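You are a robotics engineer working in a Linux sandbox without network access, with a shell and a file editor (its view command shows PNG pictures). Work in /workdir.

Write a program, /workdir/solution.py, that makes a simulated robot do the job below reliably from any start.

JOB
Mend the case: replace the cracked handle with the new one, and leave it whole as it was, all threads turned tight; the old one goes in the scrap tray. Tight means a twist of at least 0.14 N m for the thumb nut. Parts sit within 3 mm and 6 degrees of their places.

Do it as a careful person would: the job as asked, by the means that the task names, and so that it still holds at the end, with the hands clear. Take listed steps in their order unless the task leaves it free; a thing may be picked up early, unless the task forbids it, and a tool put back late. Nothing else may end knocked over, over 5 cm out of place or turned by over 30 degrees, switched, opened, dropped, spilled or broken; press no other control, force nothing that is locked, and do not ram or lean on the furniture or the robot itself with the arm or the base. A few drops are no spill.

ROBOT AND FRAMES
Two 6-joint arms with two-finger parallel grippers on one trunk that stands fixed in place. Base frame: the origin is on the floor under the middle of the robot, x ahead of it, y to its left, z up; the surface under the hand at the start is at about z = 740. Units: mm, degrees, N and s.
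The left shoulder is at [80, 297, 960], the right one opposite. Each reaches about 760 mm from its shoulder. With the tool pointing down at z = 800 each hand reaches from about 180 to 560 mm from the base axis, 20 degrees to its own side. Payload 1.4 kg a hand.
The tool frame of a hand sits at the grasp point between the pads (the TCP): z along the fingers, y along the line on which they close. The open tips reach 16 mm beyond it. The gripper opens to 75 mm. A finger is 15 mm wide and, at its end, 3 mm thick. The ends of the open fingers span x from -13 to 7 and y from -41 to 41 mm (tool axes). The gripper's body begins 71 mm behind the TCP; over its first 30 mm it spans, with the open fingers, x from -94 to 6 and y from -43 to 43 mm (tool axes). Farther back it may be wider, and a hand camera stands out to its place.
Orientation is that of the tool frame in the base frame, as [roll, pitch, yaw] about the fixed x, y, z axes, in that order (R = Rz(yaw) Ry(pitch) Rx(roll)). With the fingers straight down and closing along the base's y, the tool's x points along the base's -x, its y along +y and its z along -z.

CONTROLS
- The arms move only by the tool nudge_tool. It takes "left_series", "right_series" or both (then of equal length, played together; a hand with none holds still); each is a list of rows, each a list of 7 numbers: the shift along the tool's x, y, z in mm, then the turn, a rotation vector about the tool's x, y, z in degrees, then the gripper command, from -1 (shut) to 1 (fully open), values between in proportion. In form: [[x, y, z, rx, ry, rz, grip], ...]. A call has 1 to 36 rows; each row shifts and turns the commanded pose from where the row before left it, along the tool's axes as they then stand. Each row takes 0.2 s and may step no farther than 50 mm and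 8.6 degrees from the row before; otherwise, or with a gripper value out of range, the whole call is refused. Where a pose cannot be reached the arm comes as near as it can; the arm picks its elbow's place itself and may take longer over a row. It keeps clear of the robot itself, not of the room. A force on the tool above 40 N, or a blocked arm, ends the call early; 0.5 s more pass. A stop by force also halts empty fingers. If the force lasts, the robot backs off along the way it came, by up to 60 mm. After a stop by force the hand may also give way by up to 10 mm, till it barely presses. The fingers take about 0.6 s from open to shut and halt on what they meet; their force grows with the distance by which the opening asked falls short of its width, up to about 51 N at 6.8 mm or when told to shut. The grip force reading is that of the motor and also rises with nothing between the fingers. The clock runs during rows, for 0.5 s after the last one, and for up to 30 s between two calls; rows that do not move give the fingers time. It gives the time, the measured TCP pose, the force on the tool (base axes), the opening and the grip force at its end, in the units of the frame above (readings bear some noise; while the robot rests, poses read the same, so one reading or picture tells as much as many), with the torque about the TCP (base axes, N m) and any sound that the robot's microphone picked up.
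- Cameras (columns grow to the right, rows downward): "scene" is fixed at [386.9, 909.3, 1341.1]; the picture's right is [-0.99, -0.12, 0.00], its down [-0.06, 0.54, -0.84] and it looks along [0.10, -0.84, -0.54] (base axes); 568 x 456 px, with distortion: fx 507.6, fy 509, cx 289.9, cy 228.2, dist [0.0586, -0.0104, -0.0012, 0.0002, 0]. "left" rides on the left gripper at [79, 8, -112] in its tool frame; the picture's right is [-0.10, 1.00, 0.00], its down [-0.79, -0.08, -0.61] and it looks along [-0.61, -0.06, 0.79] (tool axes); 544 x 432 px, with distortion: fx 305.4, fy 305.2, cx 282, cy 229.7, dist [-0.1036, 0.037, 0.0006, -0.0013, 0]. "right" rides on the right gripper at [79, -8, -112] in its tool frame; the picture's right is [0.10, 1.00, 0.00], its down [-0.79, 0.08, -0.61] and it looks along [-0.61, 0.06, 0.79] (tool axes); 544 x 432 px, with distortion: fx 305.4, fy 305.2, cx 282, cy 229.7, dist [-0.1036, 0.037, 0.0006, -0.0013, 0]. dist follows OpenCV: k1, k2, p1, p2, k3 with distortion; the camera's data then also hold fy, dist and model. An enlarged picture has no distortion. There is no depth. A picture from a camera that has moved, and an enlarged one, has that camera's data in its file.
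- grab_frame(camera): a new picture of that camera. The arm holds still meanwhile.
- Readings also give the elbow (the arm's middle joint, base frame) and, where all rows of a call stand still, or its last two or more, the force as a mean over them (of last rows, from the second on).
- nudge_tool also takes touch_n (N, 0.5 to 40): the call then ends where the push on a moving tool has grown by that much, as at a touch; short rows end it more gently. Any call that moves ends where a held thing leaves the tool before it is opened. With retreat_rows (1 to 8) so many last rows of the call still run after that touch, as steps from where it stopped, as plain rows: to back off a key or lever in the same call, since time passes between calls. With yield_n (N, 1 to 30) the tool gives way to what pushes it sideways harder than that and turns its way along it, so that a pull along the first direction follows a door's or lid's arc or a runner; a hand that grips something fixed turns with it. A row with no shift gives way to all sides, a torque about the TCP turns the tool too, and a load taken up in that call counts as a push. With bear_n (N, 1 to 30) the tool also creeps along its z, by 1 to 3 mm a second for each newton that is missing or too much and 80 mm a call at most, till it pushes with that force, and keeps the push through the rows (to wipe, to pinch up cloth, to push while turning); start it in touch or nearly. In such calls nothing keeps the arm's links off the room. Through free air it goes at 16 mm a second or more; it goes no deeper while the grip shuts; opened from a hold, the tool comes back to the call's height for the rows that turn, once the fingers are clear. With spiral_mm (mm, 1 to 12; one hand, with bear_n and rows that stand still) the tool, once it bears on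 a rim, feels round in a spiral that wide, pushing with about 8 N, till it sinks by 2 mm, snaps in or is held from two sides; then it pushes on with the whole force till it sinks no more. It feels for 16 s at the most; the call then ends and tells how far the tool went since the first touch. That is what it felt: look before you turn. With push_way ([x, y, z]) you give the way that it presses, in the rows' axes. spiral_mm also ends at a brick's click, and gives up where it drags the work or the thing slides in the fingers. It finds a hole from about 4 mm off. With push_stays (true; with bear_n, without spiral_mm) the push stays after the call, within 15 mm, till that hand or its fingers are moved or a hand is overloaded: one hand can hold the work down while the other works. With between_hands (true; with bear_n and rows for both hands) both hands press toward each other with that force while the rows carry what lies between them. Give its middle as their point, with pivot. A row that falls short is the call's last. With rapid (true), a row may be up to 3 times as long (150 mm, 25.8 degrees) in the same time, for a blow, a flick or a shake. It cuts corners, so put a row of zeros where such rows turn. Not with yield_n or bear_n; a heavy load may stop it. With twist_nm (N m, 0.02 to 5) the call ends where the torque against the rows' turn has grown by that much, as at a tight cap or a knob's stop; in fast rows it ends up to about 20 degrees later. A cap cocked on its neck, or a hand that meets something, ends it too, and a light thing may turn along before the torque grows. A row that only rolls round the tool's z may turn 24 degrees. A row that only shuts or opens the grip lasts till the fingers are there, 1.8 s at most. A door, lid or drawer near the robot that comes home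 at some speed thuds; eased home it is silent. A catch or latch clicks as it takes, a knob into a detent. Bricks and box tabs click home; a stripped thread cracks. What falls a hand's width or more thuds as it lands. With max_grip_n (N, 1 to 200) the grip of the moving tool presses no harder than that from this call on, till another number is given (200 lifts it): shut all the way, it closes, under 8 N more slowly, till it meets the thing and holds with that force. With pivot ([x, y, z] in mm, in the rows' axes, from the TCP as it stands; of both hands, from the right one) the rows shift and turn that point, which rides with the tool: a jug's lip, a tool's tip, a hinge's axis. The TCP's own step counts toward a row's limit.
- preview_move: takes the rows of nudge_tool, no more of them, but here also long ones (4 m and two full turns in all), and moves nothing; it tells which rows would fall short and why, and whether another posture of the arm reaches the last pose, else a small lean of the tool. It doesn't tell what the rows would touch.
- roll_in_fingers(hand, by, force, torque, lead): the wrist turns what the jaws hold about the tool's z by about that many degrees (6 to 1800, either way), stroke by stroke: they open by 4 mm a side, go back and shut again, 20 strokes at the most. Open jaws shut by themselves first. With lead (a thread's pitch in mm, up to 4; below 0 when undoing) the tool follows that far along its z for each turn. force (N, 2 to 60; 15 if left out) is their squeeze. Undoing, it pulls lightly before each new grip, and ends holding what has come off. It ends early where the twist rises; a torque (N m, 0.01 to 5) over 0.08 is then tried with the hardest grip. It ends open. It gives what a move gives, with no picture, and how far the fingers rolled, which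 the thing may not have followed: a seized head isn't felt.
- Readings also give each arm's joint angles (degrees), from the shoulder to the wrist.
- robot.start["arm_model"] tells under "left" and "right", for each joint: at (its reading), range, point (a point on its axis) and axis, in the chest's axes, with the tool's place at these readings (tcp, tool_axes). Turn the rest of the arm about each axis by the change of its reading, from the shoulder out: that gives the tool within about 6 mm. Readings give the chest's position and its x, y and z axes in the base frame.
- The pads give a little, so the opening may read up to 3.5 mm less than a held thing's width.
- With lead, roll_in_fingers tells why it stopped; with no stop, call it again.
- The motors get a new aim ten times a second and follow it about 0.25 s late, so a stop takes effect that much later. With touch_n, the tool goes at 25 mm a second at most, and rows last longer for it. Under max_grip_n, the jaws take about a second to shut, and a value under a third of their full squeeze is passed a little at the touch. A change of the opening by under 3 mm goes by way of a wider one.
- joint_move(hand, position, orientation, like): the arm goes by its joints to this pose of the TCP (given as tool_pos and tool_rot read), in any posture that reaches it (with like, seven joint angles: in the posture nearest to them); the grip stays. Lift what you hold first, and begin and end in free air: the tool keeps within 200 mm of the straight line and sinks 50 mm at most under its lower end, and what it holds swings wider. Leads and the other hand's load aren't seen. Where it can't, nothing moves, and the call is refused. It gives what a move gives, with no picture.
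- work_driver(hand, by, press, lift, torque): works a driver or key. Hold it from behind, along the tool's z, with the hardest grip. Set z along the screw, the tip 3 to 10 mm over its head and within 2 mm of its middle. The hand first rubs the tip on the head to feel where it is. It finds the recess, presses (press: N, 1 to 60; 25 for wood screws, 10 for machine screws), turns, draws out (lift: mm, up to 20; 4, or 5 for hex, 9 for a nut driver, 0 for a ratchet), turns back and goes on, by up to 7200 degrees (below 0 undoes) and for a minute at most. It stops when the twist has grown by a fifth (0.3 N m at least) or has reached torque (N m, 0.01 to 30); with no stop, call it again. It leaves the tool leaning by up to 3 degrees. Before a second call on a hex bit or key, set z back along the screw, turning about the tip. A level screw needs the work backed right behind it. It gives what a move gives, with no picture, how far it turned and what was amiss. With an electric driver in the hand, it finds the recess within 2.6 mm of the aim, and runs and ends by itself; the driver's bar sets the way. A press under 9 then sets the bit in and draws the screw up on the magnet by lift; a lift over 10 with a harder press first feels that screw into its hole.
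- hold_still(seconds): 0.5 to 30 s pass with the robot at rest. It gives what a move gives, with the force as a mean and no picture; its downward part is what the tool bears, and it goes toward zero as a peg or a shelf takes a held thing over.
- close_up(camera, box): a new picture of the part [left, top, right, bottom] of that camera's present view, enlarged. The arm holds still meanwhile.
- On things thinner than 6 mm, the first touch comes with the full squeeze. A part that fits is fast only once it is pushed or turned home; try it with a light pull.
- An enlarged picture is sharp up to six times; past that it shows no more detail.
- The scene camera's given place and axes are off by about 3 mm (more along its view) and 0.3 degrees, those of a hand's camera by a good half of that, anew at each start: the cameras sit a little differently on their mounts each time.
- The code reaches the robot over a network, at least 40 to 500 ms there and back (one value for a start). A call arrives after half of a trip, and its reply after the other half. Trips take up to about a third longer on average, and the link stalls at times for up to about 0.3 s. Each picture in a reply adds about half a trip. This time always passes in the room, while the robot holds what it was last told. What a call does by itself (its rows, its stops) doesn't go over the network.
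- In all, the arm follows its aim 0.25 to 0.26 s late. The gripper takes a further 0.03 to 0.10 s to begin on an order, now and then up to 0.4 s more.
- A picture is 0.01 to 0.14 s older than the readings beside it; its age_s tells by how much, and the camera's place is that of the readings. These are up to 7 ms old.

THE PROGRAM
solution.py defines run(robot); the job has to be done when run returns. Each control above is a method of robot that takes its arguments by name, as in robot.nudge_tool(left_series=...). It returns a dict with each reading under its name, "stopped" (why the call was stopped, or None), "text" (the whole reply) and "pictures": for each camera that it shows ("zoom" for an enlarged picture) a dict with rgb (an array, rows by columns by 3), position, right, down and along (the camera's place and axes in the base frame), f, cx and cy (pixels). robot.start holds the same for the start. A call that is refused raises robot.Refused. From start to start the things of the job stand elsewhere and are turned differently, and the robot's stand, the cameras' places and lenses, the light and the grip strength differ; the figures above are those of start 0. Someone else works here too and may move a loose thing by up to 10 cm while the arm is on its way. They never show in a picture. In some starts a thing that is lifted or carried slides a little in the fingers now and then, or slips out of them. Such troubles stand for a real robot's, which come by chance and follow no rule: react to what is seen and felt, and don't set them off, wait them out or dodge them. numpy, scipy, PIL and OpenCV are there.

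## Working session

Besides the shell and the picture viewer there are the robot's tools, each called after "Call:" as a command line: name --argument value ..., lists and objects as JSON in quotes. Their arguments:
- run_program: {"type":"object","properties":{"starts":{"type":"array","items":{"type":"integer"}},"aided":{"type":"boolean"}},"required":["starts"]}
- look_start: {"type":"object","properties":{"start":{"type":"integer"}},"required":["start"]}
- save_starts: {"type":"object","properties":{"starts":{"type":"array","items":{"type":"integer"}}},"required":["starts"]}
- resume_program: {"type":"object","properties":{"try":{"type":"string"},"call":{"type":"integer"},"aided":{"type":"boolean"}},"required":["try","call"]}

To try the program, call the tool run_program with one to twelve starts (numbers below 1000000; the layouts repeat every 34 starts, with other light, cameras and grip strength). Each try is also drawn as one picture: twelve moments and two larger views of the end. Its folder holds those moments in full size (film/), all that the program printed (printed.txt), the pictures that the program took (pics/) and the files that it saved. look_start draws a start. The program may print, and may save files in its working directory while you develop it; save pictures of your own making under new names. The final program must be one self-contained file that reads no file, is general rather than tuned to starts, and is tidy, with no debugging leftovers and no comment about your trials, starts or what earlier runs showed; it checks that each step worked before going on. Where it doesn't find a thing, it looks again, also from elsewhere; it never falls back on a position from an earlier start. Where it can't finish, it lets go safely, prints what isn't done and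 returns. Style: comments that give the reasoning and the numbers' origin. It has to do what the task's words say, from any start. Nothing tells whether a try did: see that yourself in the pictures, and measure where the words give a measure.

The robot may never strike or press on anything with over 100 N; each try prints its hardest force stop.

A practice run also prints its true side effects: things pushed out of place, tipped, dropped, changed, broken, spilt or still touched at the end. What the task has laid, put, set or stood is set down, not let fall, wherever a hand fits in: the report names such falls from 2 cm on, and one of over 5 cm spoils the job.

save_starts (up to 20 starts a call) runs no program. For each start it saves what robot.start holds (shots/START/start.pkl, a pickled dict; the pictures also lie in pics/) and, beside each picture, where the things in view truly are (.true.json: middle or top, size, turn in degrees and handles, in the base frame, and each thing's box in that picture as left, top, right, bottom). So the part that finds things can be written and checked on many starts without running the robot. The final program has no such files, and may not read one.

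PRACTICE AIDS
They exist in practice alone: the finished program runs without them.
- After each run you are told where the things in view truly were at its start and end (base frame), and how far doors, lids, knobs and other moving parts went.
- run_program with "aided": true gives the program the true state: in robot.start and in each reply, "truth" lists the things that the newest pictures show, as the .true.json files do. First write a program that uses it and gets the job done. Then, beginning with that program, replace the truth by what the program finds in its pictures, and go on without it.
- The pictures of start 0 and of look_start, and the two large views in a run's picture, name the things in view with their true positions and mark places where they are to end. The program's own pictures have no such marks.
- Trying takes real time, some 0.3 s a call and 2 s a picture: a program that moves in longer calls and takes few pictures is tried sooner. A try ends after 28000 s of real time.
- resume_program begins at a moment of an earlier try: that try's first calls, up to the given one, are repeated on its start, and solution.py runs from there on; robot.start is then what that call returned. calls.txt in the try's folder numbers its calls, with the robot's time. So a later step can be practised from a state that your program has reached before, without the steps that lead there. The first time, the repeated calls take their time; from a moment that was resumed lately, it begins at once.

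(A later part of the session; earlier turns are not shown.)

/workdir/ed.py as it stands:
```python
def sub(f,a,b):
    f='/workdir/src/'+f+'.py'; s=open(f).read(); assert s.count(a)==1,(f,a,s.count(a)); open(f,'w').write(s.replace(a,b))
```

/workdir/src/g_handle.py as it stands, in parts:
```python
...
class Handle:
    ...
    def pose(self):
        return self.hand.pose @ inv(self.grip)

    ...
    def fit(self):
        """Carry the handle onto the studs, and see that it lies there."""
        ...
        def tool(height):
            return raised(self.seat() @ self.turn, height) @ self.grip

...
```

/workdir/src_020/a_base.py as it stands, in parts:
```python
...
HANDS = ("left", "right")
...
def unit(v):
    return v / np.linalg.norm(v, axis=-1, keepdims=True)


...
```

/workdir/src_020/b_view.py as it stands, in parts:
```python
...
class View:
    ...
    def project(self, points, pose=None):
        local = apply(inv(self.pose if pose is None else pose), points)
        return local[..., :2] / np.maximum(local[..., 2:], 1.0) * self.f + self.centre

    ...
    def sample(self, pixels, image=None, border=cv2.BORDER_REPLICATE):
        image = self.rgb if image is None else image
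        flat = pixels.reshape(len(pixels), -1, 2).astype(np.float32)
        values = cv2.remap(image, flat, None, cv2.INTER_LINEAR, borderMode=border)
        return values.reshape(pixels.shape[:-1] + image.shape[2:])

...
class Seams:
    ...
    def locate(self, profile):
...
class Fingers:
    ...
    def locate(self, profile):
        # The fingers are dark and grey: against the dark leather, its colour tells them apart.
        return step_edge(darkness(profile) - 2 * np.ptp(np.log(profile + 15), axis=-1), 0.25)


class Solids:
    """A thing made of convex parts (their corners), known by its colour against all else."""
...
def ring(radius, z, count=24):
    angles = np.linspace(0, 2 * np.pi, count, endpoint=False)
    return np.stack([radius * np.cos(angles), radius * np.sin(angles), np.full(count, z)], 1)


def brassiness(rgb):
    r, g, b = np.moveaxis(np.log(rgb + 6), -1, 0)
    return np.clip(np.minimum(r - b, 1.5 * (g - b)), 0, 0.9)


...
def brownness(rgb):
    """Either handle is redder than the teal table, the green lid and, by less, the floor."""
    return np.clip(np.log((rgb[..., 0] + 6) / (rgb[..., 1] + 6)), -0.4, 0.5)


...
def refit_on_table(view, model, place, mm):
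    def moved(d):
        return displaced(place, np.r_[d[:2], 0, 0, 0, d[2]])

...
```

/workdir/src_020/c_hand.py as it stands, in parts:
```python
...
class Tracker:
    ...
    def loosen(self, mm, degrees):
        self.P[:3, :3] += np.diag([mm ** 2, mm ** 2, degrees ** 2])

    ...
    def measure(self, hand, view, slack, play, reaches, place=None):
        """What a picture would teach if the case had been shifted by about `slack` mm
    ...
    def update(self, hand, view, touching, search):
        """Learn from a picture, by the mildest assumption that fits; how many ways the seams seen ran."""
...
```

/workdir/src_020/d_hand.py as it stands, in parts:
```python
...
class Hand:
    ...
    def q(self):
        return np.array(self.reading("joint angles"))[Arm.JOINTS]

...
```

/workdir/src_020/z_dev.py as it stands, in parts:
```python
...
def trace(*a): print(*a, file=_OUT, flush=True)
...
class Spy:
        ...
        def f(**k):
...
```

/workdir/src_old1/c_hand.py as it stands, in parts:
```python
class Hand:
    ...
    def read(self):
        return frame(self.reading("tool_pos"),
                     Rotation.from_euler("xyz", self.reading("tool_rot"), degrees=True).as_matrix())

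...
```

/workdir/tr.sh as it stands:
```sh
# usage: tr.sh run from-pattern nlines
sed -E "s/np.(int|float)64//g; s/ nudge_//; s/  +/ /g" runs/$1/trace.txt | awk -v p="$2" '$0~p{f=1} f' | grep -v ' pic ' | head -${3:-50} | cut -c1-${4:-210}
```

Call:
run_program --starts '[1,2,3,4,5,7,10,11]' --aided true

```text
start 1: the program ran to its end; ended at 800 s after 407 calls; force stops 0; side effects: none; picture: runs/022_start1/film.png
truly, at the start (base frame, mm): handle middle [385.0, 408.0, 765.0], turned -11.0 degrees; thumb nut middle [415.0, 250.0, 853.0], turned -90.0 degrees; thumb nut middle [415.0, 50.0, 853.0], turned -90.0 degrees; cracked handle middle [415.0, 150.0, 865.0], turned -90.0 degrees; scrap tray top [365.0, -95.0, 744.0], turned -90.0 degrees; case middle [413.0, 150.0, 796.0], turned -90.0 degrees; scrap tray middle [365.0, -95.0, 755.0], turned -90.0 degrees; leather ring middle [305.0, -290.0, 746.0], turned -90.0 degrees; leather ring middle [385.0, -290.0, 746.0], turned -90.0 degrees; steel washer middle [465.0, -282.0, 744.0], turned -90.0 degrees; rubber end cap middle [290.0, -375.0, 759.0], turned -90.0 degrees; plug stand middle [290.0, -375.0, 748.0], turned -90.0 degrees; leather ring middle [370.0, -365.0, 746.0], turned -90.0 degrees; leaflet middle [706.0, 179.0, 873.0], turned -84.0 degrees
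truly, at the end (base frame, mm): handle middle [415.0, 152.0, 865.0], turned -90.0 degrees; thumb nut middle [414.0, 251.0, 853.0], turned -82.0 degrees; thumb nut middle [415.0, 51.0, 853.0], turned -92.0 degrees; cracked handle middle [363.0, -93.0, 769.0], turned -1.0 degrees; scrap tray top [365.0, -95.0, 744.0], turned -90.0 degrees; rubber end cap middle [290.0, -375.0, 759.0], turned -90.0 degrees; leather ring middle [305.0, -290.0, 746.0], turned -90.0 degrees; plug stand middle [290.0, -375.0, 748.0], turned -90.0 degrees; leather ring middle [385.0, -290.0, 746.0], turned -90.0 degrees; leather ring middle [370.0, -365.0, 746.0], turned -90.0 degrees; case middle [413.0, 151.0, 796.0], turned -90.0 degrees; maul head middle [460.0, -365.0, 770.0], turned -90.0 degrees; maul core middle [415.0, -510.0, 850.0], turned -90.0 degrees; steel washer middle [465.0, -282.0, 744.0], turned -90.0 degrees; scrap tray middle [365.0, -95.0, 755.0], turned -90.0 degrees
INJECT D
the cracked handle slipped out of the fingers; looking for it.
The case is mended.

start 2: the program ran to its end; ended at 564 s after 366 calls; force stops 0; side effects: none; picture: runs/022_start2/film.png
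truly, at the start (base frame, mm): handle middle [432.0, 291.0, 765.0], turned 4.0 degrees; thumb nut middle [415.0, 100.0, 853.0], turned -90.0 degrees; thumb nut middle [415.0, -100.0, 853.0], turned -90.0 degrees; cracked handle middle [415.0, 0.0, 865.0], turned -90.0 degrees; scrap tray top [365.0, -245.0, 744.0], turned -90.0 degrees; scrap tray middle [365.0, -245.0, 755.0], turned -90.0 degrees; case middle [413.0, 0.0, 796.0], turned -90.0 degrees; leather ring middle [305.0, -440.0, 746.0], turned -90.0 degrees; leather ring middle [385.0, -440.0, 746.0], turned -90.0 degrees; steel washer middle [465.0, -432.0, 744.0], turned -90.0 degrees; leaflet middle [676.0, -93.0, 873.0], turned -104.0 degrees; rubber end cap middle [290.0, -525.0, 759.0], turned -90.0 degrees; leather ring middle [370.0, -515.0, 746.0], turned -90.0 degrees; plug stand middle [290.0, -525.0, 748.0], turned -90.0 degrees
truly, at the end (base frame, mm): handle middle [416.0, 0.0, 865.0], turned -90.0 degrees; thumb nut middle [436.0, 122.0, 847.0], turned -121.0 degrees; thumb nut middle [370.0, -101.0, 847.0], turned -158.0 degrees; cracked handle middle [364.0, -244.0, 769.0], turned 180.0 degrees; scrap tray top [365.0, -245.0, 744.0], turned -90.0 degrees; scrap tray middle [365.0, -245.0, 755.0], turned -90.0 degrees; leather ring middle [305.0, -440.0, 746.0], turned -90.0 degrees; leather ring middle [385.0, -440.0, 746.0], turned -90.0 degrees; rubber end cap middle [290.0, -525.0, 759.0], turned -90.0 degrees; plug stand middle [290.0, -525.0, 748.0], turned -90.0 degrees; leather ring middle [370.0, -515.0, 746.0], turned -90.0 degrees; steel washer middle [465.0, -432.0, 744.0], turned -90.0 degrees; maul head middle [460.0, -515.0, 770.0], turned -90.0 degrees; case middle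 [413.0, 0.0, 796.0], turned -90.0 degrees; maul core middle [415.0, -660.0, 850.0], turned -90.0 degrees
INJECT F
the left thumb nut slipped out of the fingers; looking for it.
Stopped: the left thumb nut does not take its thread. Not done: screw on the left thumb nut; screw on the right thumb nut; check that both thumb nuts are tight.

start 3: the program ran to its end; ended at 744 s after 421 calls; force stops 0; side effects: case grip old was dropped, not set down; picture: runs/022_start3/film.png
truly, at the start (base frame, mm): handle middle [391.0, 186.0, 765.0], turned -173.0 degrees; thumb nut middle [465.0, 100.0, 853.0], turned -90.0 degrees; thumb nut middle [465.0, -100.0, 853.0], turned -90.0 degrees; cracked handle middle [465.0, 0.0, 865.0], turned -90.0 degrees; scrap tray top [415.0, -245.0, 744.0], turned -90.0 degrees; case middle [463.0, 0.0, 796.0], turned -90.0 degrees; scrap tray middle [415.0, -245.0, 755.0], turned -90.0 degrees; leather ring middle [355.0, -440.0, 746.0], turned -90.0 degrees; leather ring middle [435.0, -440.0, 746.0], turned -90.0 degrees
truly, at the end (base frame, mm): handle middle [464.0, -1.0, 865.0], turned 90.0 degrees; thumb nut middle [464.0, 99.0, 853.0], turned -74.0 degrees; thumb nut middle [463.0, -101.0, 853.0], turned -90.0 degrees; cracked handle middle [415.0, -239.0, 769.0], turned -180.0 degrees; scrap tray top [415.0, -245.0, 744.0], turned -90.0 degrees; scrap tray middle [415.0, -245.0, 755.0], turned -90.0 degrees; leather ring middle [355.0, -440.0, 746.0], turned -90.0 degrees; rubber end cap middle [340.0, -525.0, 759.0], turned -90.0 degrees; leather ring middle [435.0, -440.0, 746.0], turned -90.0 degrees; plug stand middle [340.0, -525.0, 748.0], turned -90.0 degrees; leather ring middle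 [420.0, -515.0, 746.0], turned -90.0 degrees; steel washer middle [515.0, -432.0, 744.0], turned -90.0 degrees; maul head middle [510.0, -515.0, 770.0], turned -90.0 degrees; case middle [462.0, -1.0, 796.0], turned -90.0 degrees
INJECT E
the cracked handle slipped out of the fingers; looking for it.
The case is mended.

start 4: the program ran to its end; ended at 411 s after 241 calls; force stops 0; side effects: none; picture: runs/022_start4/film.png
truly, at the start (base frame, mm): handle middle [417.0, 334.0, 765.0], turned 4.0 degrees; thumb nut middle [465.0, 150.0, 853.0], turned -90.0 degrees; thumb nut middle [465.0, -50.0, 853.0], turned -90.0 degrees; cracked handle middle [465.0, 50.0, 865.0], turned -90.0 degrees; scrap tray top [415.0, -195.0, 744.0], turned -90.0 degrees; scrap tray middle [415.0, -195.0, 755.0], turned -90.0 degrees; case middle [463.0, 50.0, 796.0], turned -90.0 degrees; leather ring middle [355.0, -390.0, 746.0], turned -90.0 degrees; leather ring middle [435.0, -390.0, 746.0], turned -90.0 degrees; steel washer middle [515.0, -382.0, 744.0], turned -90.0 degrees; rubber end cap middle [340.0, -475.0, 759.0], turned -90.0 degrees; plug stand middle [340.0, -475.0, 748.0], turned -90.0 degrees; leather ring middle [420.0, -465.0, 746.0], turned -90.0 degrees; leaflet middle [719.0, -16.0, 873.0], turned -96.0 degrees
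truly, at the end (base frame, mm): handle middle [524.0, 239.0, 751.0], turned -17.0 degrees; thumb nut middle [422.0, 149.0, 847.0], turned -156.0 degrees; thumb nut middle [423.0, -51.0, 847.0], turned -14.0 degrees; cracked handle middle [415.0, -196.0, 769.0], turned 180.0 degrees; scrap tray top [415.0, -195.0, 744.0], turned -90.0 degrees; leather ring middle [355.0, -390.0, 746.0], turned -90.0 degrees; rubber end cap middle [340.0, -475.0, 759.0], turned -90.0 degrees; scrap tray middle [415.0, -195.0, 755.0], turned -90.0 degrees; plug stand middle [340.0, -475.0, 748.0], turned -90.0 degrees; leather ring middle [435.0, -390.0, 746.0], turned -90.0 degrees; leather ring middle [420.0, -465.0, 746.0], turned -90.0 degrees; steel washer middle [515.0, -382.0, 744.0], turned -90.0 degrees; maul head middle [510.0, -465.0, 770.0], turned -90.0 degrees; case middle [463.0, 50.0, 796.0], turned -90.0 degrees; maul core middle [465.0, -610.0, 850.0], turned -90.0 degrees
INJECT H
the new handle slipped out of the fingers; looking for it.
Stopped: the new handle was not found. Not done: set the new handle on the studs; screw on the left thumb nut; screw on the right thumb nut; check that both thumb nuts are tight.

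start 5: the program ran to its end; ended at 851 s after 406 calls; force stops 0; side effects: none; picture: runs/022_start5/film.png
truly, at the start (base frame, mm): handle middle [464.0, 292.0, 765.0], turned -149.0 degrees; thumb nut middle [415.0, 150.0, 853.0], turned -90.0 degrees; thumb nut middle [415.0, -50.0, 853.0], turned -90.0 degrees; cracked handle middle [415.0, 50.0, 865.0], turned -90.0 degrees; scrap tray top [365.0, -195.0, 744.0], turned -90.0 degrees; case middle [413.0, 50.0, 796.0], turned -90.0 degrees; scrap tray middle [365.0, -195.0, 755.0], turned -90.0 degrees; leather ring middle [305.0, -390.0, 746.0], turned -90.0 degrees; leather ring middle [385.0, -390.0, 746.0], turned -90.0 degrees
truly, at the end (base frame, mm): handle middle [414.0, 50.0, 865.0], turned 90.0 degrees; thumb nut middle [413.0, 151.0, 853.0], turned -78.0 degrees; thumb nut middle [414.0, -49.0, 853.0], turned -78.0 degrees; cracked handle middle [363.0, -194.0, 769.0], turned 180.0 degrees; scrap tray top [365.0, -195.0, 744.0], turned -90.0 degrees; leather ring middle [305.0, -390.0, 746.0], turned -90.0 degrees; scrap tray middle [365.0, -195.0, 755.0], turned -90.0 degrees; leather ring middle [385.0, -390.0, 746.0], turned -90.0 degrees; rubber end cap middle [290.0, -475.0, 759.0], turned -90.0 degrees; plug stand middle [290.0, -475.0, 748.0], turned -90.0 degrees; leather ring middle [370.0, -465.0, 746.0], turned -90.0 degrees; steel washer middle [465.0, -382.0, 744.0], turned -90.0 degrees; maul head middle [460.0, -465.0, 770.0], turned -90.0 degrees; case middle [412.0, 51.0, 796.0], turned -90.0 degrees; maul core middle [415.0, -610.0, 850.0], turned -90.0 degrees
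the new handle is no longer where it was seen; looking for it.
INJECT C
the new handle slipped out of the fingers; looking for it.
the new handle is no longer where it was seen; looking for it.
The case is mended.

start 7: the program ran to its end; ended at 459 s after 257 calls; force stops 0; side effects: none; picture: runs/022_start7/film.png
truly, at the start (base frame, mm): handle middle [438.0, 227.0, 765.0], turned -16.0 degrees; thumb nut middle [415.0, 50.0, 853.0], turned -90.0 degrees; thumb nut middle [415.0, -150.0, 853.0], turned -90.0 degrees; cracked handle middle [415.0, -50.0, 865.0], turned -90.0 degrees; scrap tray top [365.0, -295.0, 744.0], turned -90.0 degrees; case middle [414.0, -50.0, 796.0], turned -90.0 degrees; scrap tray middle [365.0, -295.0, 755.0], turned -90.0 degrees; leather ring middle [305.0, -490.0, 746.0], turned -90.0 degrees; leather ring middle [385.0, -490.0, 746.0], turned -90.0 degrees; steel washer middle [465.0, -482.0, 744.0], turned -90.0 degrees
truly, at the end (base frame, mm): handle middle [414.0, -50.0, 865.0], turned -90.0 degrees; thumb nut middle [415.0, 50.0, 859.0], turned -54.0 degrees; thumb nut middle [372.0, -151.0, 847.0], turned -154.0 degrees; cracked handle middle [363.0, -295.0, 769.0], turned -180.0 degrees; scrap tray top [365.0, -295.0, 744.0], turned -90.0 degrees; scrap tray middle [365.0, -295.0, 755.0], turned -90.0 degrees; leather ring middle [305.0, -490.0, 746.0], turned -90.0 degrees; leather ring middle [385.0, -490.0, 746.0], turned -90.0 degrees; case middle [413.0, -50.0, 796.0], turned -90.0 degrees; rubber end cap middle [290.0, -575.0, 759.0], turned -90.0 degrees; steel washer middle [465.0, -482.0, 744.0], turned -90.0 degrees; plug stand middle [290.0, -575.0, 748.0], turned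 -90.0 degrees; leather ring middle [370.0, -565.0, 746.0], turned -90.0 degrees; maul head middle [460.0, -565.0, 770.0], turned -90.0 degrees
INJECT G
the left thumb nut slipped out of the fingers; looking for it.
Stopped: the left thumb nut was not found again. Not done: screw on the left thumb nut; screw on the right thumb nut; check that both thumb nuts are tight.

start 10: the program ran to its end; ended at 876 s after 507 calls; force stops 0; side effects: none; picture: runs/022_start10/film.png
truly, at the start (base frame, mm): handle middle [501.0, 294.0, 765.0], turned -8.0 degrees; thumb nut middle [465.0, 200.0, 853.0], turned -90.0 degrees; thumb nut middle [465.0, 0.0, 853.0], turned -90.0 degrees; cracked handle middle [465.0, 100.0, 865.0], turned -90.0 degrees; scrap tray top [415.0, -145.0, 744.0], turned -90.0 degrees; scrap tray middle [415.0, -145.0, 755.0], turned -90.0 degrees; case middle [463.0, 100.0, 796.0], turned -90.0 degrees; leather ring middle [355.0, -340.0, 746.0], turned -90.0 degrees; leather ring middle [435.0, -340.0, 746.0], turned -90.0 degrees; rubber end cap middle [340.0, -425.0, 759.0], turned -90.0 degrees; steel washer middle [515.0, -332.0, 744.0], turned -90.0 degrees; plug stand middle [340.0, -425.0, 748.0], turned -90.0 degrees; leather ring middle [420.0, -415.0, 746.0], turned -90.0 degrees
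truly, at the end (base frame, mm): handle middle [463.0, 101.0, 865.0], turned -90.0 degrees; thumb nut middle [463.0, 201.0, 853.0], turned -95.0 degrees; thumb nut middle [464.0, 1.0, 853.0], turned -19.0 degrees; cracked handle middle [417.0, -142.0, 769.0], turned -179.0 degrees; scrap tray top [415.0, -145.0, 744.0], turned -90.0 degrees; leather ring middle [355.0, -340.0, 746.0], turned -90.0 degrees; rubber end cap middle [340.0, -425.0, 759.0], turned -90.0 degrees; plug stand middle [340.0, -425.0, 748.0], turned -90.0 degrees; leather ring middle [435.0, -340.0, 746.0], turned -90.0 degrees; leather ring middle [420.0, -415.0, 746.0], turned -90.0 degrees; scrap tray middle [415.0, -145.0, 755.0], turned -90.0 degrees; case middle [462.0, 101.0, 796.0], turned -90.0 degrees; maul head middle [510.0, -415.0, 770.0], turned -90.0 degrees; steel washer middle [515.0, -332.0, 744.0], turned -90.0 degrees; maul core middle [465.0, -560.0, 850.0], turned -90.0 degrees
INJECT B
the new handle slipped out of the fingers; looking for it.
The case is mended.

start 11: the program ran to its end; ended at 682 s after 396 calls; force stops 0; side effects: none; picture: runs/022_start11/film.png
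truly, at the start (base frame, mm): handle middle [435.0, 172.0, 765.0], turned -3.0 degrees; thumb nut middle [415.0, 50.0, 853.0], turned -90.0 degrees; thumb nut middle [415.0, -150.0, 853.0], turned -90.0 degrees; cracked handle middle [415.0, -50.0, 865.0], turned -90.0 degrees; scrap tray top [365.0, -295.0, 744.0], turned -90.0 degrees; scrap tray middle [365.0, -295.0, 755.0], turned -90.0 degrees; case middle [413.0, -50.0, 796.0], turned -90.0 degrees; leather ring middle [305.0, -490.0, 746.0], turned -90.0 degrees; leather ring middle [385.0, -490.0, 746.0], turned -90.0 degrees; steel washer middle [465.0, -482.0, 744.0], turned -90.0 degrees; rubber end cap middle [290.0, -575.0, 759.0], turned -90.0 degrees; leather ring middle [370.0, -565.0, 746.0], turned -90.0 degrees; maul head middle [460.0, -565.0, 770.0], turned -90.0 degrees; plug stand middle [290.0, -575.0, 748.0], turned -90.0 degrees
truly, at the end (base frame, mm): handle middle [414.0, -50.0, 865.0], turned -90.0 degrees; thumb nut middle [414.0, 51.0, 853.0], turned -89.0 degrees; thumb nut middle [415.0, -149.0, 853.0], turned -74.0 degrees; cracked handle middle [364.0, -296.0, 769.0], turned -179.0 degrees; scrap tray top [365.0, -295.0, 744.0], turned -90.0 degrees; scrap tray middle [365.0, -295.0, 755.0], turned -90.0 degrees; leather ring middle [305.0, -490.0, 746.0], turned -90.0 degrees; leather ring middle [385.0, -490.0, 746.0], turned -90.0 degrees; case middle [413.0, -49.0, 796.0], turned -90.0 degrees; rubber end cap middle [290.0, -575.0, 759.0], turned -90.0 degrees; steel washer middle [465.0, -482.0, 744.0], turned -90.0 degrees; plug stand middle [290.0, -575.0, 748.0], turned -90.0 degrees; leather ring middle [370.0, -565.0, 746.0], turned -90.0 degrees; maul head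 middle [460.0, -565.0, 770.0], turned -90.0 degrees
INJECT A
the new handle slipped out of the fingers; looking for it.
The case is mended.
```

```bash
cd /workdir; f(){ sed -E "s/np.(int|float)64//g; s/ nudge_//; s/  +/ /g" runs/022_start$1/trace.txt | awk '/INJECT/{f=1} f' | grep -E "$2" | head -$3 | cut -c1-${4:-230}; }; echo F; f 2 '==|>> (nut held|over|parked|pull)|   nut' 22; echo G; f 7 '==|>> |   nut' 12; echo H;  f 4 '==|>> ' 10; echo C; grep -E '>> (refit|seek|plan new|took)|==' runs/022_start5/trace.txt | cut -c1-200; for s in 1 2 3 4 7 10 11; do echo $s $(grep '>> refit' runs/022_start$s/trace.txt | awk '{printf "%.2f ", $NF}'); done
```

```text
F
== INJECT F
== after [('ha', [432.0, 291.0, 765.0], 4.0, 0), ('th', [380.0, 128.0, 847.0], 140.0, 180), ('th', [415.0, -100.0, 853.0], -90.0, 0), ('cr', [415.0, 0.0, 865.0], -90.0, 0)]
== LOST the left thumb nut slipped out of the fingers
== mark 7 call 81
>> pull 14 0.021780540699563034 18.9
>> pull 14 7.792122096318447 18.6
>> nut held [ 1.3 0.18 17.87] [-43.7 -99.06 29.82] [('th', [380.0, 127.0, 847.0], 140.0, 180), ('th', [370.0, -100.0, 877.0], -158.0, 2)]
>> parked [ -44.69 -100.92 0.74] [('th', [380.0, 127.0, 847.0], 140.0, 180), ('th', [370.0, -101.0, 847.0], -158.0, 0)]
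== mark 6 call 144
== mark 5 call 168
== mark 4 call 251
>> nut held [ 0.06 -0.15 17.03] [ 0.86 99.76 30.5 ] [('th', [415.0, 99.0, 876.0], -122.0, 179), ('th', [370.0, -101.0, 847.0], -158.0, 0)]
>> over [ 0.84 100.2 18.28] [('th', [415.0, 99.0, 864.0], -121.0, 179), ('th', [370.0, -101.0, 847.0], -158.0, 0)]
>> pull 14 8.240417569497605 18.4
>> nut held [ 0.72 -0.13 16.19] [ 1.57 99. 32.71] [('th', [415.0, 97.0, 878.0], -122.0, 179), ('th', [370.0, -101.0, 847.0], -158.0, 0)]
>> over [ -0.03 100.64 17.46] [('th', [414.0, 98.0, 862.0], -122.0, 179), ('th', [370.0, -101.0, 847.0], -158.0, 0)]
>> pull 14 6.3571564241842715 18.4
>> nut held [ 1.65 -0.13 18.22] [ 1.28 97.92 28.8 ] [('th', [416.0, 97.0, 873.0], -124.0, 180), ('th', [370.0, -101.0, 847.0], -158.0, 0)]
>> over [ 0.25 99.85 18.64] [('th', [415.0, 100.0, 864.0], -124.0, 180), ('th', [370.0, -101.0, 847.0], -158.0, 0)]
>> pull 14 6.580479062698409 18.4
>> nut held [ 2.78 -0.05 19.68] [ 0.19 102.08 25.01] [('th', [415.0, 102.0, 869.0], -124.0, 180), ('th', [370.0, -101.0, 847.0], -158.0, 0)]
>> over [ 0.24 99.5 17.32] [('th', [414.0, 97.0, 861.0], -124.0, 180), ('th', [370.0, -101.0, 847.0], -158.0, 0)]
G
== INJECT G
== after [('ha', [414.0, -50.0, 865.0], -90.0, 0), ('th', [415.0, 50.0, 859.0], -54.0, 0), ('th', [372.0, -151.0, 847.0], -154.0, 0), ('cr', [363.0, -295.0, 769.0], -180.0, 0)]
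== LOST the left thumb nut slipped out of the fingers
>> plan left thumb nut left (10, (-135.36164657569444), 200)
>> plan left thumb nut left (10, (-135.38033813421617), 200)
>> plan left thumb nut left (10, (-135.3187818927368), 200)
>> plan left thumb nut left (10, (-135.28975456994146), 200)
H
== INJECT H
== after [('ha', [524.0, 239.0, 751.0], -17.0, 100), ('th', [422.0, 149.0, 847.0], -156.0, 0), ('th', [423.0, -51.0, 847.0], -14.0, 0), ('cr', [415.0, -196.0, 769.0], 180.0, 0)]
== LOST the new handle slipped out of the fingers
>> seek find_new_handle [389.25 -83.07 839.6 ] -2.584645006598157 0.2894736842105263
>> seek find_new_handle [371.2 -83.33 839.6 ] 11.385334472693545 0.21621621621621623
>> seek find_new_handle [383.2 -93.2 839.6] -3.277363988017958 0.3008849557522124
>> seek find_new_handle [370. -84.3 839.6] 11.609013863734027 0.22522522522522523
>> seek find_new_handle [535.16 220.03 740. ] 11.597190208943951 0.18
>> seek find_new_handle [550.78 221.14 740. ] 10.96701009789013 0.28125
>> seek find_new_handle [460.73 238.51 740. ] -10.588838486836377 0.18269230769230768
C
== mark 8 call 5
== mark 7 call 66
== mark 6 call 146
>> seek find_tray [ 365.16 -194.84  740.  ] -0.07432461836524049 1.0
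>> took 14.8 [('ha', [464.0, 292.0, 765.0], -149.0, 0), ('cr', [414.0, 50.0, 865.0], -90.0, 0)]
== mark 5 call 171
>> seek find_new_handle [463.71 291.3  740.  ] 31.18297782380677 1.0
>> plan new handle left 0 5 0
>> plan new handle left 0 5 0
>> refit [462.87 291.83 740.  ] 31.20039446618619 0.7788461538461539
>> refit [462.87 291.83 740.  ] 31.20039446618619 0.0
== LOST the new handle is no longer where it was seen
>> seek find_new_handle [410.87 302.91 740.  ] 33.067605428732946 1.0
>> plan new handle left 0 5 0
>> plan new handle left 0 5 0
>> refit [409.65 302.69 740.  ] 33.13429622127662 0.7596153846153846
>> refit [409.01 302.23 740.  ] 33.01173182198715 0.7745098039215687
>> refit [407.35 301.85 740.  ] 33.07048876526917 0.7070707070707071
>> took 14.7 [('ha', [410.0, 304.0, 765.0], -147.0, 0), ('cr', [363.0, -194.0, 769.0], 180.0, 0)]
== INJECT C
== after [('ha', [417.0, 51.0, 871.0], 91.0, 4), ('th', [372.0, 152.0, 847.0], -159.0, 0), ('th', [375.0, -51.0, 847.0], -157.0, 0), ('cr', [363.0, -194.0, 769.0], 180.0, 0)]
== LOST the new handle slipped out of the fingers
>> seek find_new_handle [420.84  50.91 839.6 ] -86.55451629106808 0.5909090909090909
>> plan new handle left 0 10 0
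>> plan new handle left 0 10 0
>> refit [417.58  49.98 839.6 ] -87.94682510499113 0.28431372549019607
== LOST the new handle is no longer where it was seen
>> seek find_new_handle [420.89  50.91 839.6 ] -86.50706022725409 0.5871559633027523
>> plan new handle left 0 10 0
>> plan new handle left 0 10 0
>> refit [418.1   49.09 839.6 ] -88.33596683017731 0.3564356435643564
>> refit [417.97  48.27 839.6 ] -88.46920142599811 0.3333333333333333
>> refit [417.38  48.62 839.6 ] -88.33534343505144 0.32989690721649484
>> took 14.1 [('ha', [417.0, 51.0, 871.0], 91.0, 4), ('cr', [363.0, -194.0, 769.0], 180.0, 0)]
== mark 4 call 236
== mark 3 call 307
== mark 2 call 388
== mark 1 call 403
1 0.55 0.54 0.62 0.76 0.76 0.70
2 0.65 0.58 0.62
3 0.73 0.62 0.71 0.72 0.75 0.72
4 0.77 0.72 0.67
7 0.66 0.63 0.65
10 0.56 0.55 0.56 0.63 0.49 0.66 0.70 0.68 0.70
11 0.73 0.74 0.70 0.74 0.73 0.73
```

```bash
cd /workdir && python - <<'E'
import re,glob,numpy as np
np.set_printoptions(suppress=True,precision=1,linewidth=200)
N=[];H=[]
for r in sorted(glob.glob('runs/01[789]_*')+glob.glob('runs/02[01]_*')):
    T=open(r+'/trace.txt').read()
    for m in re.findall(r'>> nut held \[([^\]]*)\]',T): N.append((r,np.array(m.split(),float)))
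    for k,m in enumerate(re.findall(r'>> held \[([^\]]*)\]',T)): H.append((r,k,np.array(m.split(),float)))
A=np.array([n[1] for n in N]); print(len(A),A.mean(0),A.std(0))
for r,a in N:
    if (abs(a-A.mean(0))>2.5).any(): print(r,a)
print(len(H))
for r,k,a in H:
    if (abs(a[:6])>[3,3.2,2.5,4,1.5,1.5]).any(): print(r,k,a)
E
awk '/INJECT/{f=1} f' runs/022_start7/trace.txt | grep -E '   nut|seams' | head -12 | cut -c1-150
```

```text
199 [ 2.   0.  19.5] [1.7 0.1 1.2]
runs/017_start41 [-1.6  0.  20.7]
runs/017_start46 [ 4.1  0.1 22.3]
runs/018_start46 [ 2.8 -0.1 22.6]
runs/018_start46 [ 8.4 -0.4 18.7]
runs/018_start48 [-0.7  0.2 16.6]
runs/018_start68 [ 5.7 -0.1 20.3]
runs/019_start1000 [ 5.6 -0.2 18.1]
runs/019_start104 [-1.4  0.2 20.1]
runs/019_start141 [ 1.2  0.1 22.1]
runs/019_start74 [ 4.7 -0.1 19.8]
runs/019_start74 [-1.1 -0.  19. ]
runs/019_start74 [ 5.3  0.1 20.5]
runs/019_start74 [ 5.1 -0.  20.9]
runs/019_start74 [ 5.  -0.1 21.5]
runs/019_start78 [ 2.1 -0.1 17. ]
runs/019_start83 [ 5.1 -0.1 19.9]
runs/019_start97 [ 4.7  0.1 20.6]
runs/020_start116 [ 3.1  0.  23.2]
runs/020_start118 [ 5.2 -0.1 20.6]
runs/020_start119 [-1.2  0.  17.9]
runs/020_start120 [ 3.4 -0.  22.3]
runs/021_start123 [-1.1  0.2 20.2]
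runs/021_start123 [ 4.7  0.  19.5]
runs/021_start123 [ 6.4 -0.3 18.4]
runs/021_start125 [ 4.9  0.1 21.4]
runs/021_start125 [ 4.6  0.1 18.7]
runs/021_start127 [ 1.8 -0.1 16.7]
runs/021_start128 [ 4.7  0.  20.2]
runs/021_start150 [ 4.8  0.1 17.9]
runs/021_start150 [ 5.5 -0.1 19.1]
runs/021_start170 [ 6.   0.1 21.2]
330
runs/017_start35 0 [ 3.6 -1.4 -2.9 -1.4 -0.1  0.4  0.4]
runs/017_start37 0 [-3.8 -4.2 -2.8  2.6 -0.2 -1.2 -2.3]
runs/017_start37 4 [ 0.9 -1.1 -2.5 -7.   1.4 -0.3 -0.5]
runs/017_start37 5 [-0.5  1.7  7.9 -2.9  4.6  0.6  2.3]
runs/017_start37 7 [-1.  -0.4 -2.9 -0.7  0.4 -0.3 -1. ]
runs/017_start37 8 [ 3.1 -0.  -0.8 -0.  -0.3  0.1  1.6]
runs/017_start37 15 [-5.8  0.5  2.1 -0.2 -0.  -0.4 -0.4]
runs/017_start37 17 [-1.5 -0.1  0.4  0.7  4.8  0.1 -0.8]
runs/018_start49 0 [ 0.  -1.1 -0.1  5.2  2.1 -1.4  0.5]
runs/019_start74 0 [-0.3 -0.8 -7.8 -0.6 -0.3  0.1 -6.1]
runs/019_start74 1 [3.7 0.1 3.6 0.6 0.2 0.2 0.1]
runs/019_start83 0 [ 2.6 -2.6 -2.7  1.5 -0.3  0.4  1.1]
runs/020_start106 0 [ 3.8  0.4 -0.7 -1.  -0.8 -0.8  1.8]
   seams 53 True [53, 53, 53, 53] 0 [414.5  -49.74   0.19] [ 0.45  0.68 -0.06  0.08 -0.09  0.14]
   seams 53 True [53, 53, 53, 53] 0 [414.45 -49.81   0.19] [ 0.39  0.58 -0.06  0.06 -0.07  0.13]
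   nut [-74.88 137.12  -0.19] [ 0.99 -1.42 -0.99  0.08] 16
   nut [ 4.73 99.56  0.1 ] [ 0.73  1.29 -0.7   0.04] 3
   nut [ 57.1  136.59   0.9 ] [ 0.97 -1.51  0.1   0.05] 9
   nut [141.44 157.82   2.57] [ 1.23 -4.01  1.77  0.  ] 4
   seams 59 True [59, 59, 59, 59] 0 [414.49 -49.81   0.15] [ 0.51  0.13  0.17 -0.06 -0.05  0.08]
   seams 59 True [59, 59, 59, 59] 0 [414.5  -49.82   0.14] [ 0.38  0.13  0.15 -0.05 -0.04  0.07]
   nut [ 2.23 99.85  9.95] [-5.93 -1.47  9.15 -0.68] 24
   nut [ 56.83 131.7    1.46] [ 0.59 -1.5   0.66 -0.02] 10
   nut [-42.78 -99.31   1.95] [ 1.52 -4.74  1.15  0.23] 57
   nut [139.33 -96.9    1.77] [3.64 2.09 0.97 0.09] 12
```

```bash
cd /workdir && cat ed.py; python - <<'E'
from ed import sub
# ---------------- a_base
sub('a_base', 'from functools import reduce\n', '''"""Mend the case: replace its cracked handle with the new one.

The hands undo both thumb nuts and stand them on the lid, carry the cracked handle to the
scrap tray, lower the new one over the studs, and screw the nuts on till they prove tight.

The arms' readings are off by more than a stud allows, so all places come from the hands'
cameras: the case's stitched seams show where a camera truly is, and models of nut, handle
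and tray are fitted to their outlines.  Units are mm, degrees and N; poses are 4 x 4 matrices.
"""
from functools import reduce
''')
sub('a_base', '''TABLE_Z = 740.0
LID_Z = 838.8
STITCH_X, STITCH_Y = 70.8, 135.8
WALL_X, WALL_Y = 78.8, 143.8
WALL_SEAMS = (-25.6, -37.4, -89.8)
STUD_Y = 100.0
OPEN = 75.0
FOOT = 7.2
STUD_TOP = 13.0
LID_TOP = 0.8
TRAY_FLOOR, TRAY_RIM = 4.0, 30.0
BAR_Z, BAR_RADIUS = 40.0, 7.3
DOWN = np.diag([-1.0, 1.0, -1.0])        # fingers down, camera on the robot's side

''', '''DOWN = np.diag([-1.0, 1.0, -1.0])        # fingers down, camera on the robot's side

# From the robot's description.
TABLE_Z = 740.0
OPEN = 75.0                              # the gripper's full opening
PICTURE = (544, 432)                     # a hand camera's columns and rows

# The things' own sizes, measured on pictures of them.  The lid's frame lies in the middle of
# the rectangle of seams on the lid, with y along the line through both studs and z up.
LID_Z = TABLE_Z + 98.8                   # height of that frame in the room
STITCH_X, STITCH_Y = 70.8, 135.8         # half sides of the rectangle
WALL_X, WALL_Y = 78.8, 143.8             # half sides of the case
WALL_SEAMS = (-25.6, -37.4, -89.8)       # z of the seams that run round its walls
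STUD_Y = 100.0                           # a stud stands this far to either side
LID_TOP = 0.8                            # z of a nut's underside when it stands on the lid,
FOOT = 7.2                               # on the handle's foot,
STUD_TOP = 13.0                          # and on the stud's end: six turns of 1 mm higher
BAR_Z, BAR_RADIUS = 40.0, 7.3            # a handle's round bar, from the handle's underside
TRAY_FLOOR, TRAY_RIM = 4.0, 30.0         # above the table


# ---------------------------------------------------------------- geometry
''')
sub('a_base', '''    ERROR_SD = np.r_[0.5, 1.3, 0.9, 5, 2.5, 3, 0.7, 0.3, 1.3, 12, 3, 8, 0.9, 0.9, 1.2, 1.2, 1.2, 0.3, 0.3]
''', '''    # Spreads that add up to the stated error of the readings, some mm and 2 to 6 degrees.
    ERROR_SD = np.r_[0.5, 1.3, 0.9, 5, 2.5, 3,        # each joint's offset
                     0.7, 0.3, 1.3,                   # sag of the three lifting joints, per 300 mm of lever
                     12, 3, 8, 0.9, 0.9,              # shift and tilt of the shoulder
                     1.2, 1.2, 1.2, 0.3, 0.3]         # shift and tilt of the tool on the wrist
''')
sub('a_base', '''            q[2] = max(q[2], 16.0)
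''', '''            q[2] = max(q[2], 16.0)                   # the elbow must not pass its straight position
''')
sub('a_base', '''        swing, heading = np.degrees([np.arctan2(y, x), np.arctan2(-T[0, 1], T[1, 1])])
        sense = np.sign(self.axes[0, 2])      # the arms are mirror images
        return np.array([sense * swing, 35, 85, 55, 90, sense * ((swing - heading + 180) % 360 - 180)])''',
'''        swing, facing = np.degrees([np.arctan2(y, x), np.arctan2(-T[0, 1], T[1, 1])])
        sense = np.sign(self.axes[0, 2])      # the arms are mirror images
        return np.array([sense * swing, 35, 85, 55, 90, sense * ((swing - facing + 180) % 360 - 180)])''')
# ---------------- b_view
sub('b_view', '''    def project(self, points, pose=None):
''', '''    def project(self, points, pose=None):
        """The pixels that show these points, from the picture's own camera or from one at `pose`."""
''')
sub('b_view', '''    def sample(self, pixels, image=None, border=cv2.BORDER_REPLICATE):
''', '''    def sample(self, pixels, image=None, border=cv2.BORDER_REPLICATE):
        """The picture's values, or those of an image made from it, between its pixels."""
''')
sub('b_view', '''
    def on_level(self, pixels, z):
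        """The points at height z that the pixels show."""
        flat = (np.asarray(pixels, float) - self.centre) / self.f
        rays = np.concatenate([flat, np.ones_like(flat[..., :1])], -1) @ self.pose[:3, :3].T
        return self.pose[:3, 3] + rays * (z - self.pose[2, 3]) / np.minimum(rays[..., 2:], -1e-3)
''', '')
sub('b_view', '''# Colours are told by ratios, with room for each camera's cast and gain.
''', '''# Colours are told by ratios, which the light's strength leaves alone.  Each limit lies between the
# ratio of the thing and that of its surroundings; what is added to a colour damps the grain in the dark.
''')
sub('b_view', '''class Seams:
    """The case's stitched''', '''# A model gives the pieces of its outline seen from an eye (middles, half vectors, outward directions),
# and locates that outline in profiles of colour taken across them.

class Seams:
    """The case's stitched''')
sub('b_view', '''        seams = []
        for s in (1, -1):
''', '''        seams = []                            # from, to, and the way the leather faces; they end at the brass corners
        for s in (1, -1):
''')
sub('b_view', '''        seen = (unit(eye - self.points) * self.normals).sum(1) > 0.3
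''', '''        seen = (unit(eye - self.points) * self.normals).sum(1) > 0.3      # at a flatter angle the thread is lost
''')
sub('b_view', '''    def locate(self, profile):
        before, middle, after''', '''    def locate(self, profile):
        # Thread is a ridge in the red, with green leather 3 pixels to either side of it.
        before, middle, after''')
sub('b_view', '''    """A thing made of convex parts (their corners), known by its colour against all else."""
''', '''    """A thing made of convex parts (their corners), known by its colour against all else.

    At its outline level(rgb) falls by `least` or more; the outline's pieces are `spacing` long.
    """
''')
sub('b_view', '''def brassiness(rgb):
''', '''def brassiness(rgb):
    """Brass lacks blue against both red and green; the brown handle lacks green as well."""
''')
sub('b_view', '''TRAY = Solids([np.vstack([ring(10, TRAY_RIM - 1, 12) + [130 * i, 47.5 * k, 0] for i in (1, -1) for k in (1, -1)]
                         + [[(136 * i, 53 * k, 0) for i in (1, -1) for k in (1, -1)]])], redness, 0.35, 10)
''', '''def tray_corners():
    """The tray's rim is 280 by 115 mm with round corners, its bottom a little less; x runs along it."""
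    signs = np.array([(i, k, 0) for i in (1, -1) for k in (1, -1)])
    return np.vstack([ring(10, TRAY_RIM - 1, 12) + sign * [130, 47.5, 0] for sign in signs] + [signs * [136, 53, 0]])


TRAY = Solids([tray_corners()], redness, 0.35, 10)
''')
sub('b_view', '''def refit_on_table(view, model, place, mm):
''', '''def refit_on_table(view, model, place, mm):
    """Fit a model that stands within about `mm` of a place: its frame and the share of its outline found."""
''')
sub('b_view', '''    inner = np.array([(x, 0, BAR_Z if abs(x) < 45 else FOOT) for x in (-110, -90, -75, -36, -18, 0, 18, 36, 75, 90, 110)])
''', '''    inner = np.array([(x, 0, BAR_Z) for x in range(-36, 37, 18)]
                     + [(x, 0, FOOT) for x in (-110, -90, -75, 75, 90, 110)])
''')
sub('b_view', '''    image = cv2.GaussianBlur(((brassiness(view.rgb) > 0.5) & (brownness(view.rgb) < 0.45)).astype(np.float32), (0, 0), 2)
''', '''    brass = (brassiness(view.rgb) > 0.5) & (brownness(view.rgb) < 0.45)
    image = cv2.GaussianBlur(brass.astype(np.float32), (0, 0), 2)
    # Brass is wanted on the nut's cap, and none in a ring round it.
''')
# ---------------- c_hand
sub('c_hand', '''    PLAY_SD = np.r_[0.7, 0.7, 0.7, 0.25, 0.25, 0.25]     # what the error model leaves over
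''', '''    PLAY_SD = np.r_[0.7, 0.7, 0.7, 0.25, 0.25, 0.25]     # the joints' slack, which the error model leaves over
''')
sub('c_hand', '''        self.x = np.r_[450.0, 50, 0, np.zeros(2 * n)]     # the middle of the workspace
''', '''        self.x = np.r_[450.0, 50, 0, np.zeros(2 * n)]     # the search for the case begins straight ahead
''')
sub('c_hand', '''        self.play = {hand: np.zeros(6) for hand in HANDS}
        self.found = False
''', '''        self.play = {hand: np.zeros(6) for hand in HANDS}     # as each hand's last picture showed it
        self.found = False                    # has the case been seen?
''')
sub('c_hand', '''    def loosen(self, mm, degrees):
''', '''    def loosen(self, mm, degrees):
        """Allow for the case having moved by about so much."""
''')
sub('c_hand', '''    def tool(self, hand, read, q):
''', '''    def tool(self, hand, read, q):
        """Where a hand's tool truly is at these readings."""
''')
sub('c_hand', '''        if slack > 20:
''', '''        if slack > 20:                        # the case's old place tells next to nothing
''')
sub('c_hand', '''        # Handle and fingers hide some of the seams, but bare leather in their place is a wrong fit.
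        bare = self.SEAMS.bare(view, camera)
        sound = len(lid) >= (8 if place is None else 20) and len(found) >= 5 * bare and d @ np.linalg.solve(S, d) < 40
''', '''        # Handle and fingers hide some of the seams, but bare leather in their place is a wrong fit.
        bare = self.SEAMS.bare(view, camera)
        sound = len(lid) >= (8 if place is None else 20) and len(found) >= 5 * bare
        sound &= d @ np.linalg.solve(S, d) < 40           # chi-square of six: far beyond chance
''')
sub('c_hand', '''        return SimpleNamespace(count=int(len(found) - 2 * bare) if sound else 0, bare=bare, both_ways=both_ways, camera=camera, state=state)
''', '''        count = len(found) - 2 * bare if sound else 0
        return SimpleNamespace(count=count, both_ways=both_ways, camera=camera, state=state)
''')
sub('c_hand', '''    def update(self, hand, view, touching, search):
''', '''    def update(self, hand, view, touching, searching):
''')
sub('c_hand', '''            fits = [self.measure(hand, view, slack, max(play, least), reaches) for slack, least, reaches in
                    ((0, 1, (8, 4, 2)), (0, 1, (20, 8, 4, 2)), (2, 3, (20, 8, 4, 2)), (5, 11, (45, 30, 15, 8, 4, 2)))]
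''', '''            fits = [self.measure(hand, view, slack, max(play, least), reaches)
                    for slack, least, reaches in self.ASSUMPTIONS]
        # Where less than 40 % of the seams in view are found, the case may have been moved.
''')
sub('c_hand', '''    SEAMS = Seams()
''', '''    # From mild to bold: mm that the case has slid, times the usual play, and pixels to look across.
    ASSUMPTIONS = ((0, 1, (8, 4, 2)), (0, 1, (20, 8, 4, 2)), (2, 3, (20, 8, 4, 2)), (5, 11, (45, 30, 15, 8, 4, 2)))
    SEAMS = Seams()
''')
sub('c_hand', '(in_view >= 20 or search):', '(in_view >= 20 or searching):')
sub('c_hand', "            for slack in (0, 60)[not self.found:]:\n", "            for slack in (0, 60) if self.found else (60,):\n")
sub('c_hand', '''        best = fits and reduce(''', '''        # A bolder assumption has to explain a tenth more.
        best = fits and reduce(''')
sub('c_hand', 'trace("   seams NONE", [int(f.bare) for f in fits])', 'trace("   seams NONE")')
sub('c_hand', '[int(f.count) for f in fits], best.bare, self.x', '[int(f.count) for f in fits], self.x')
E
grep -n on_level src/*.py
```

```text
def sub(f,a,b):
    f='/workdir/src/'+f+'.py'; s=open(f).read(); assert s.count(a)==1,(f,a,s.count(a)); open(f,'w').write(s.replace(a,b))
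```

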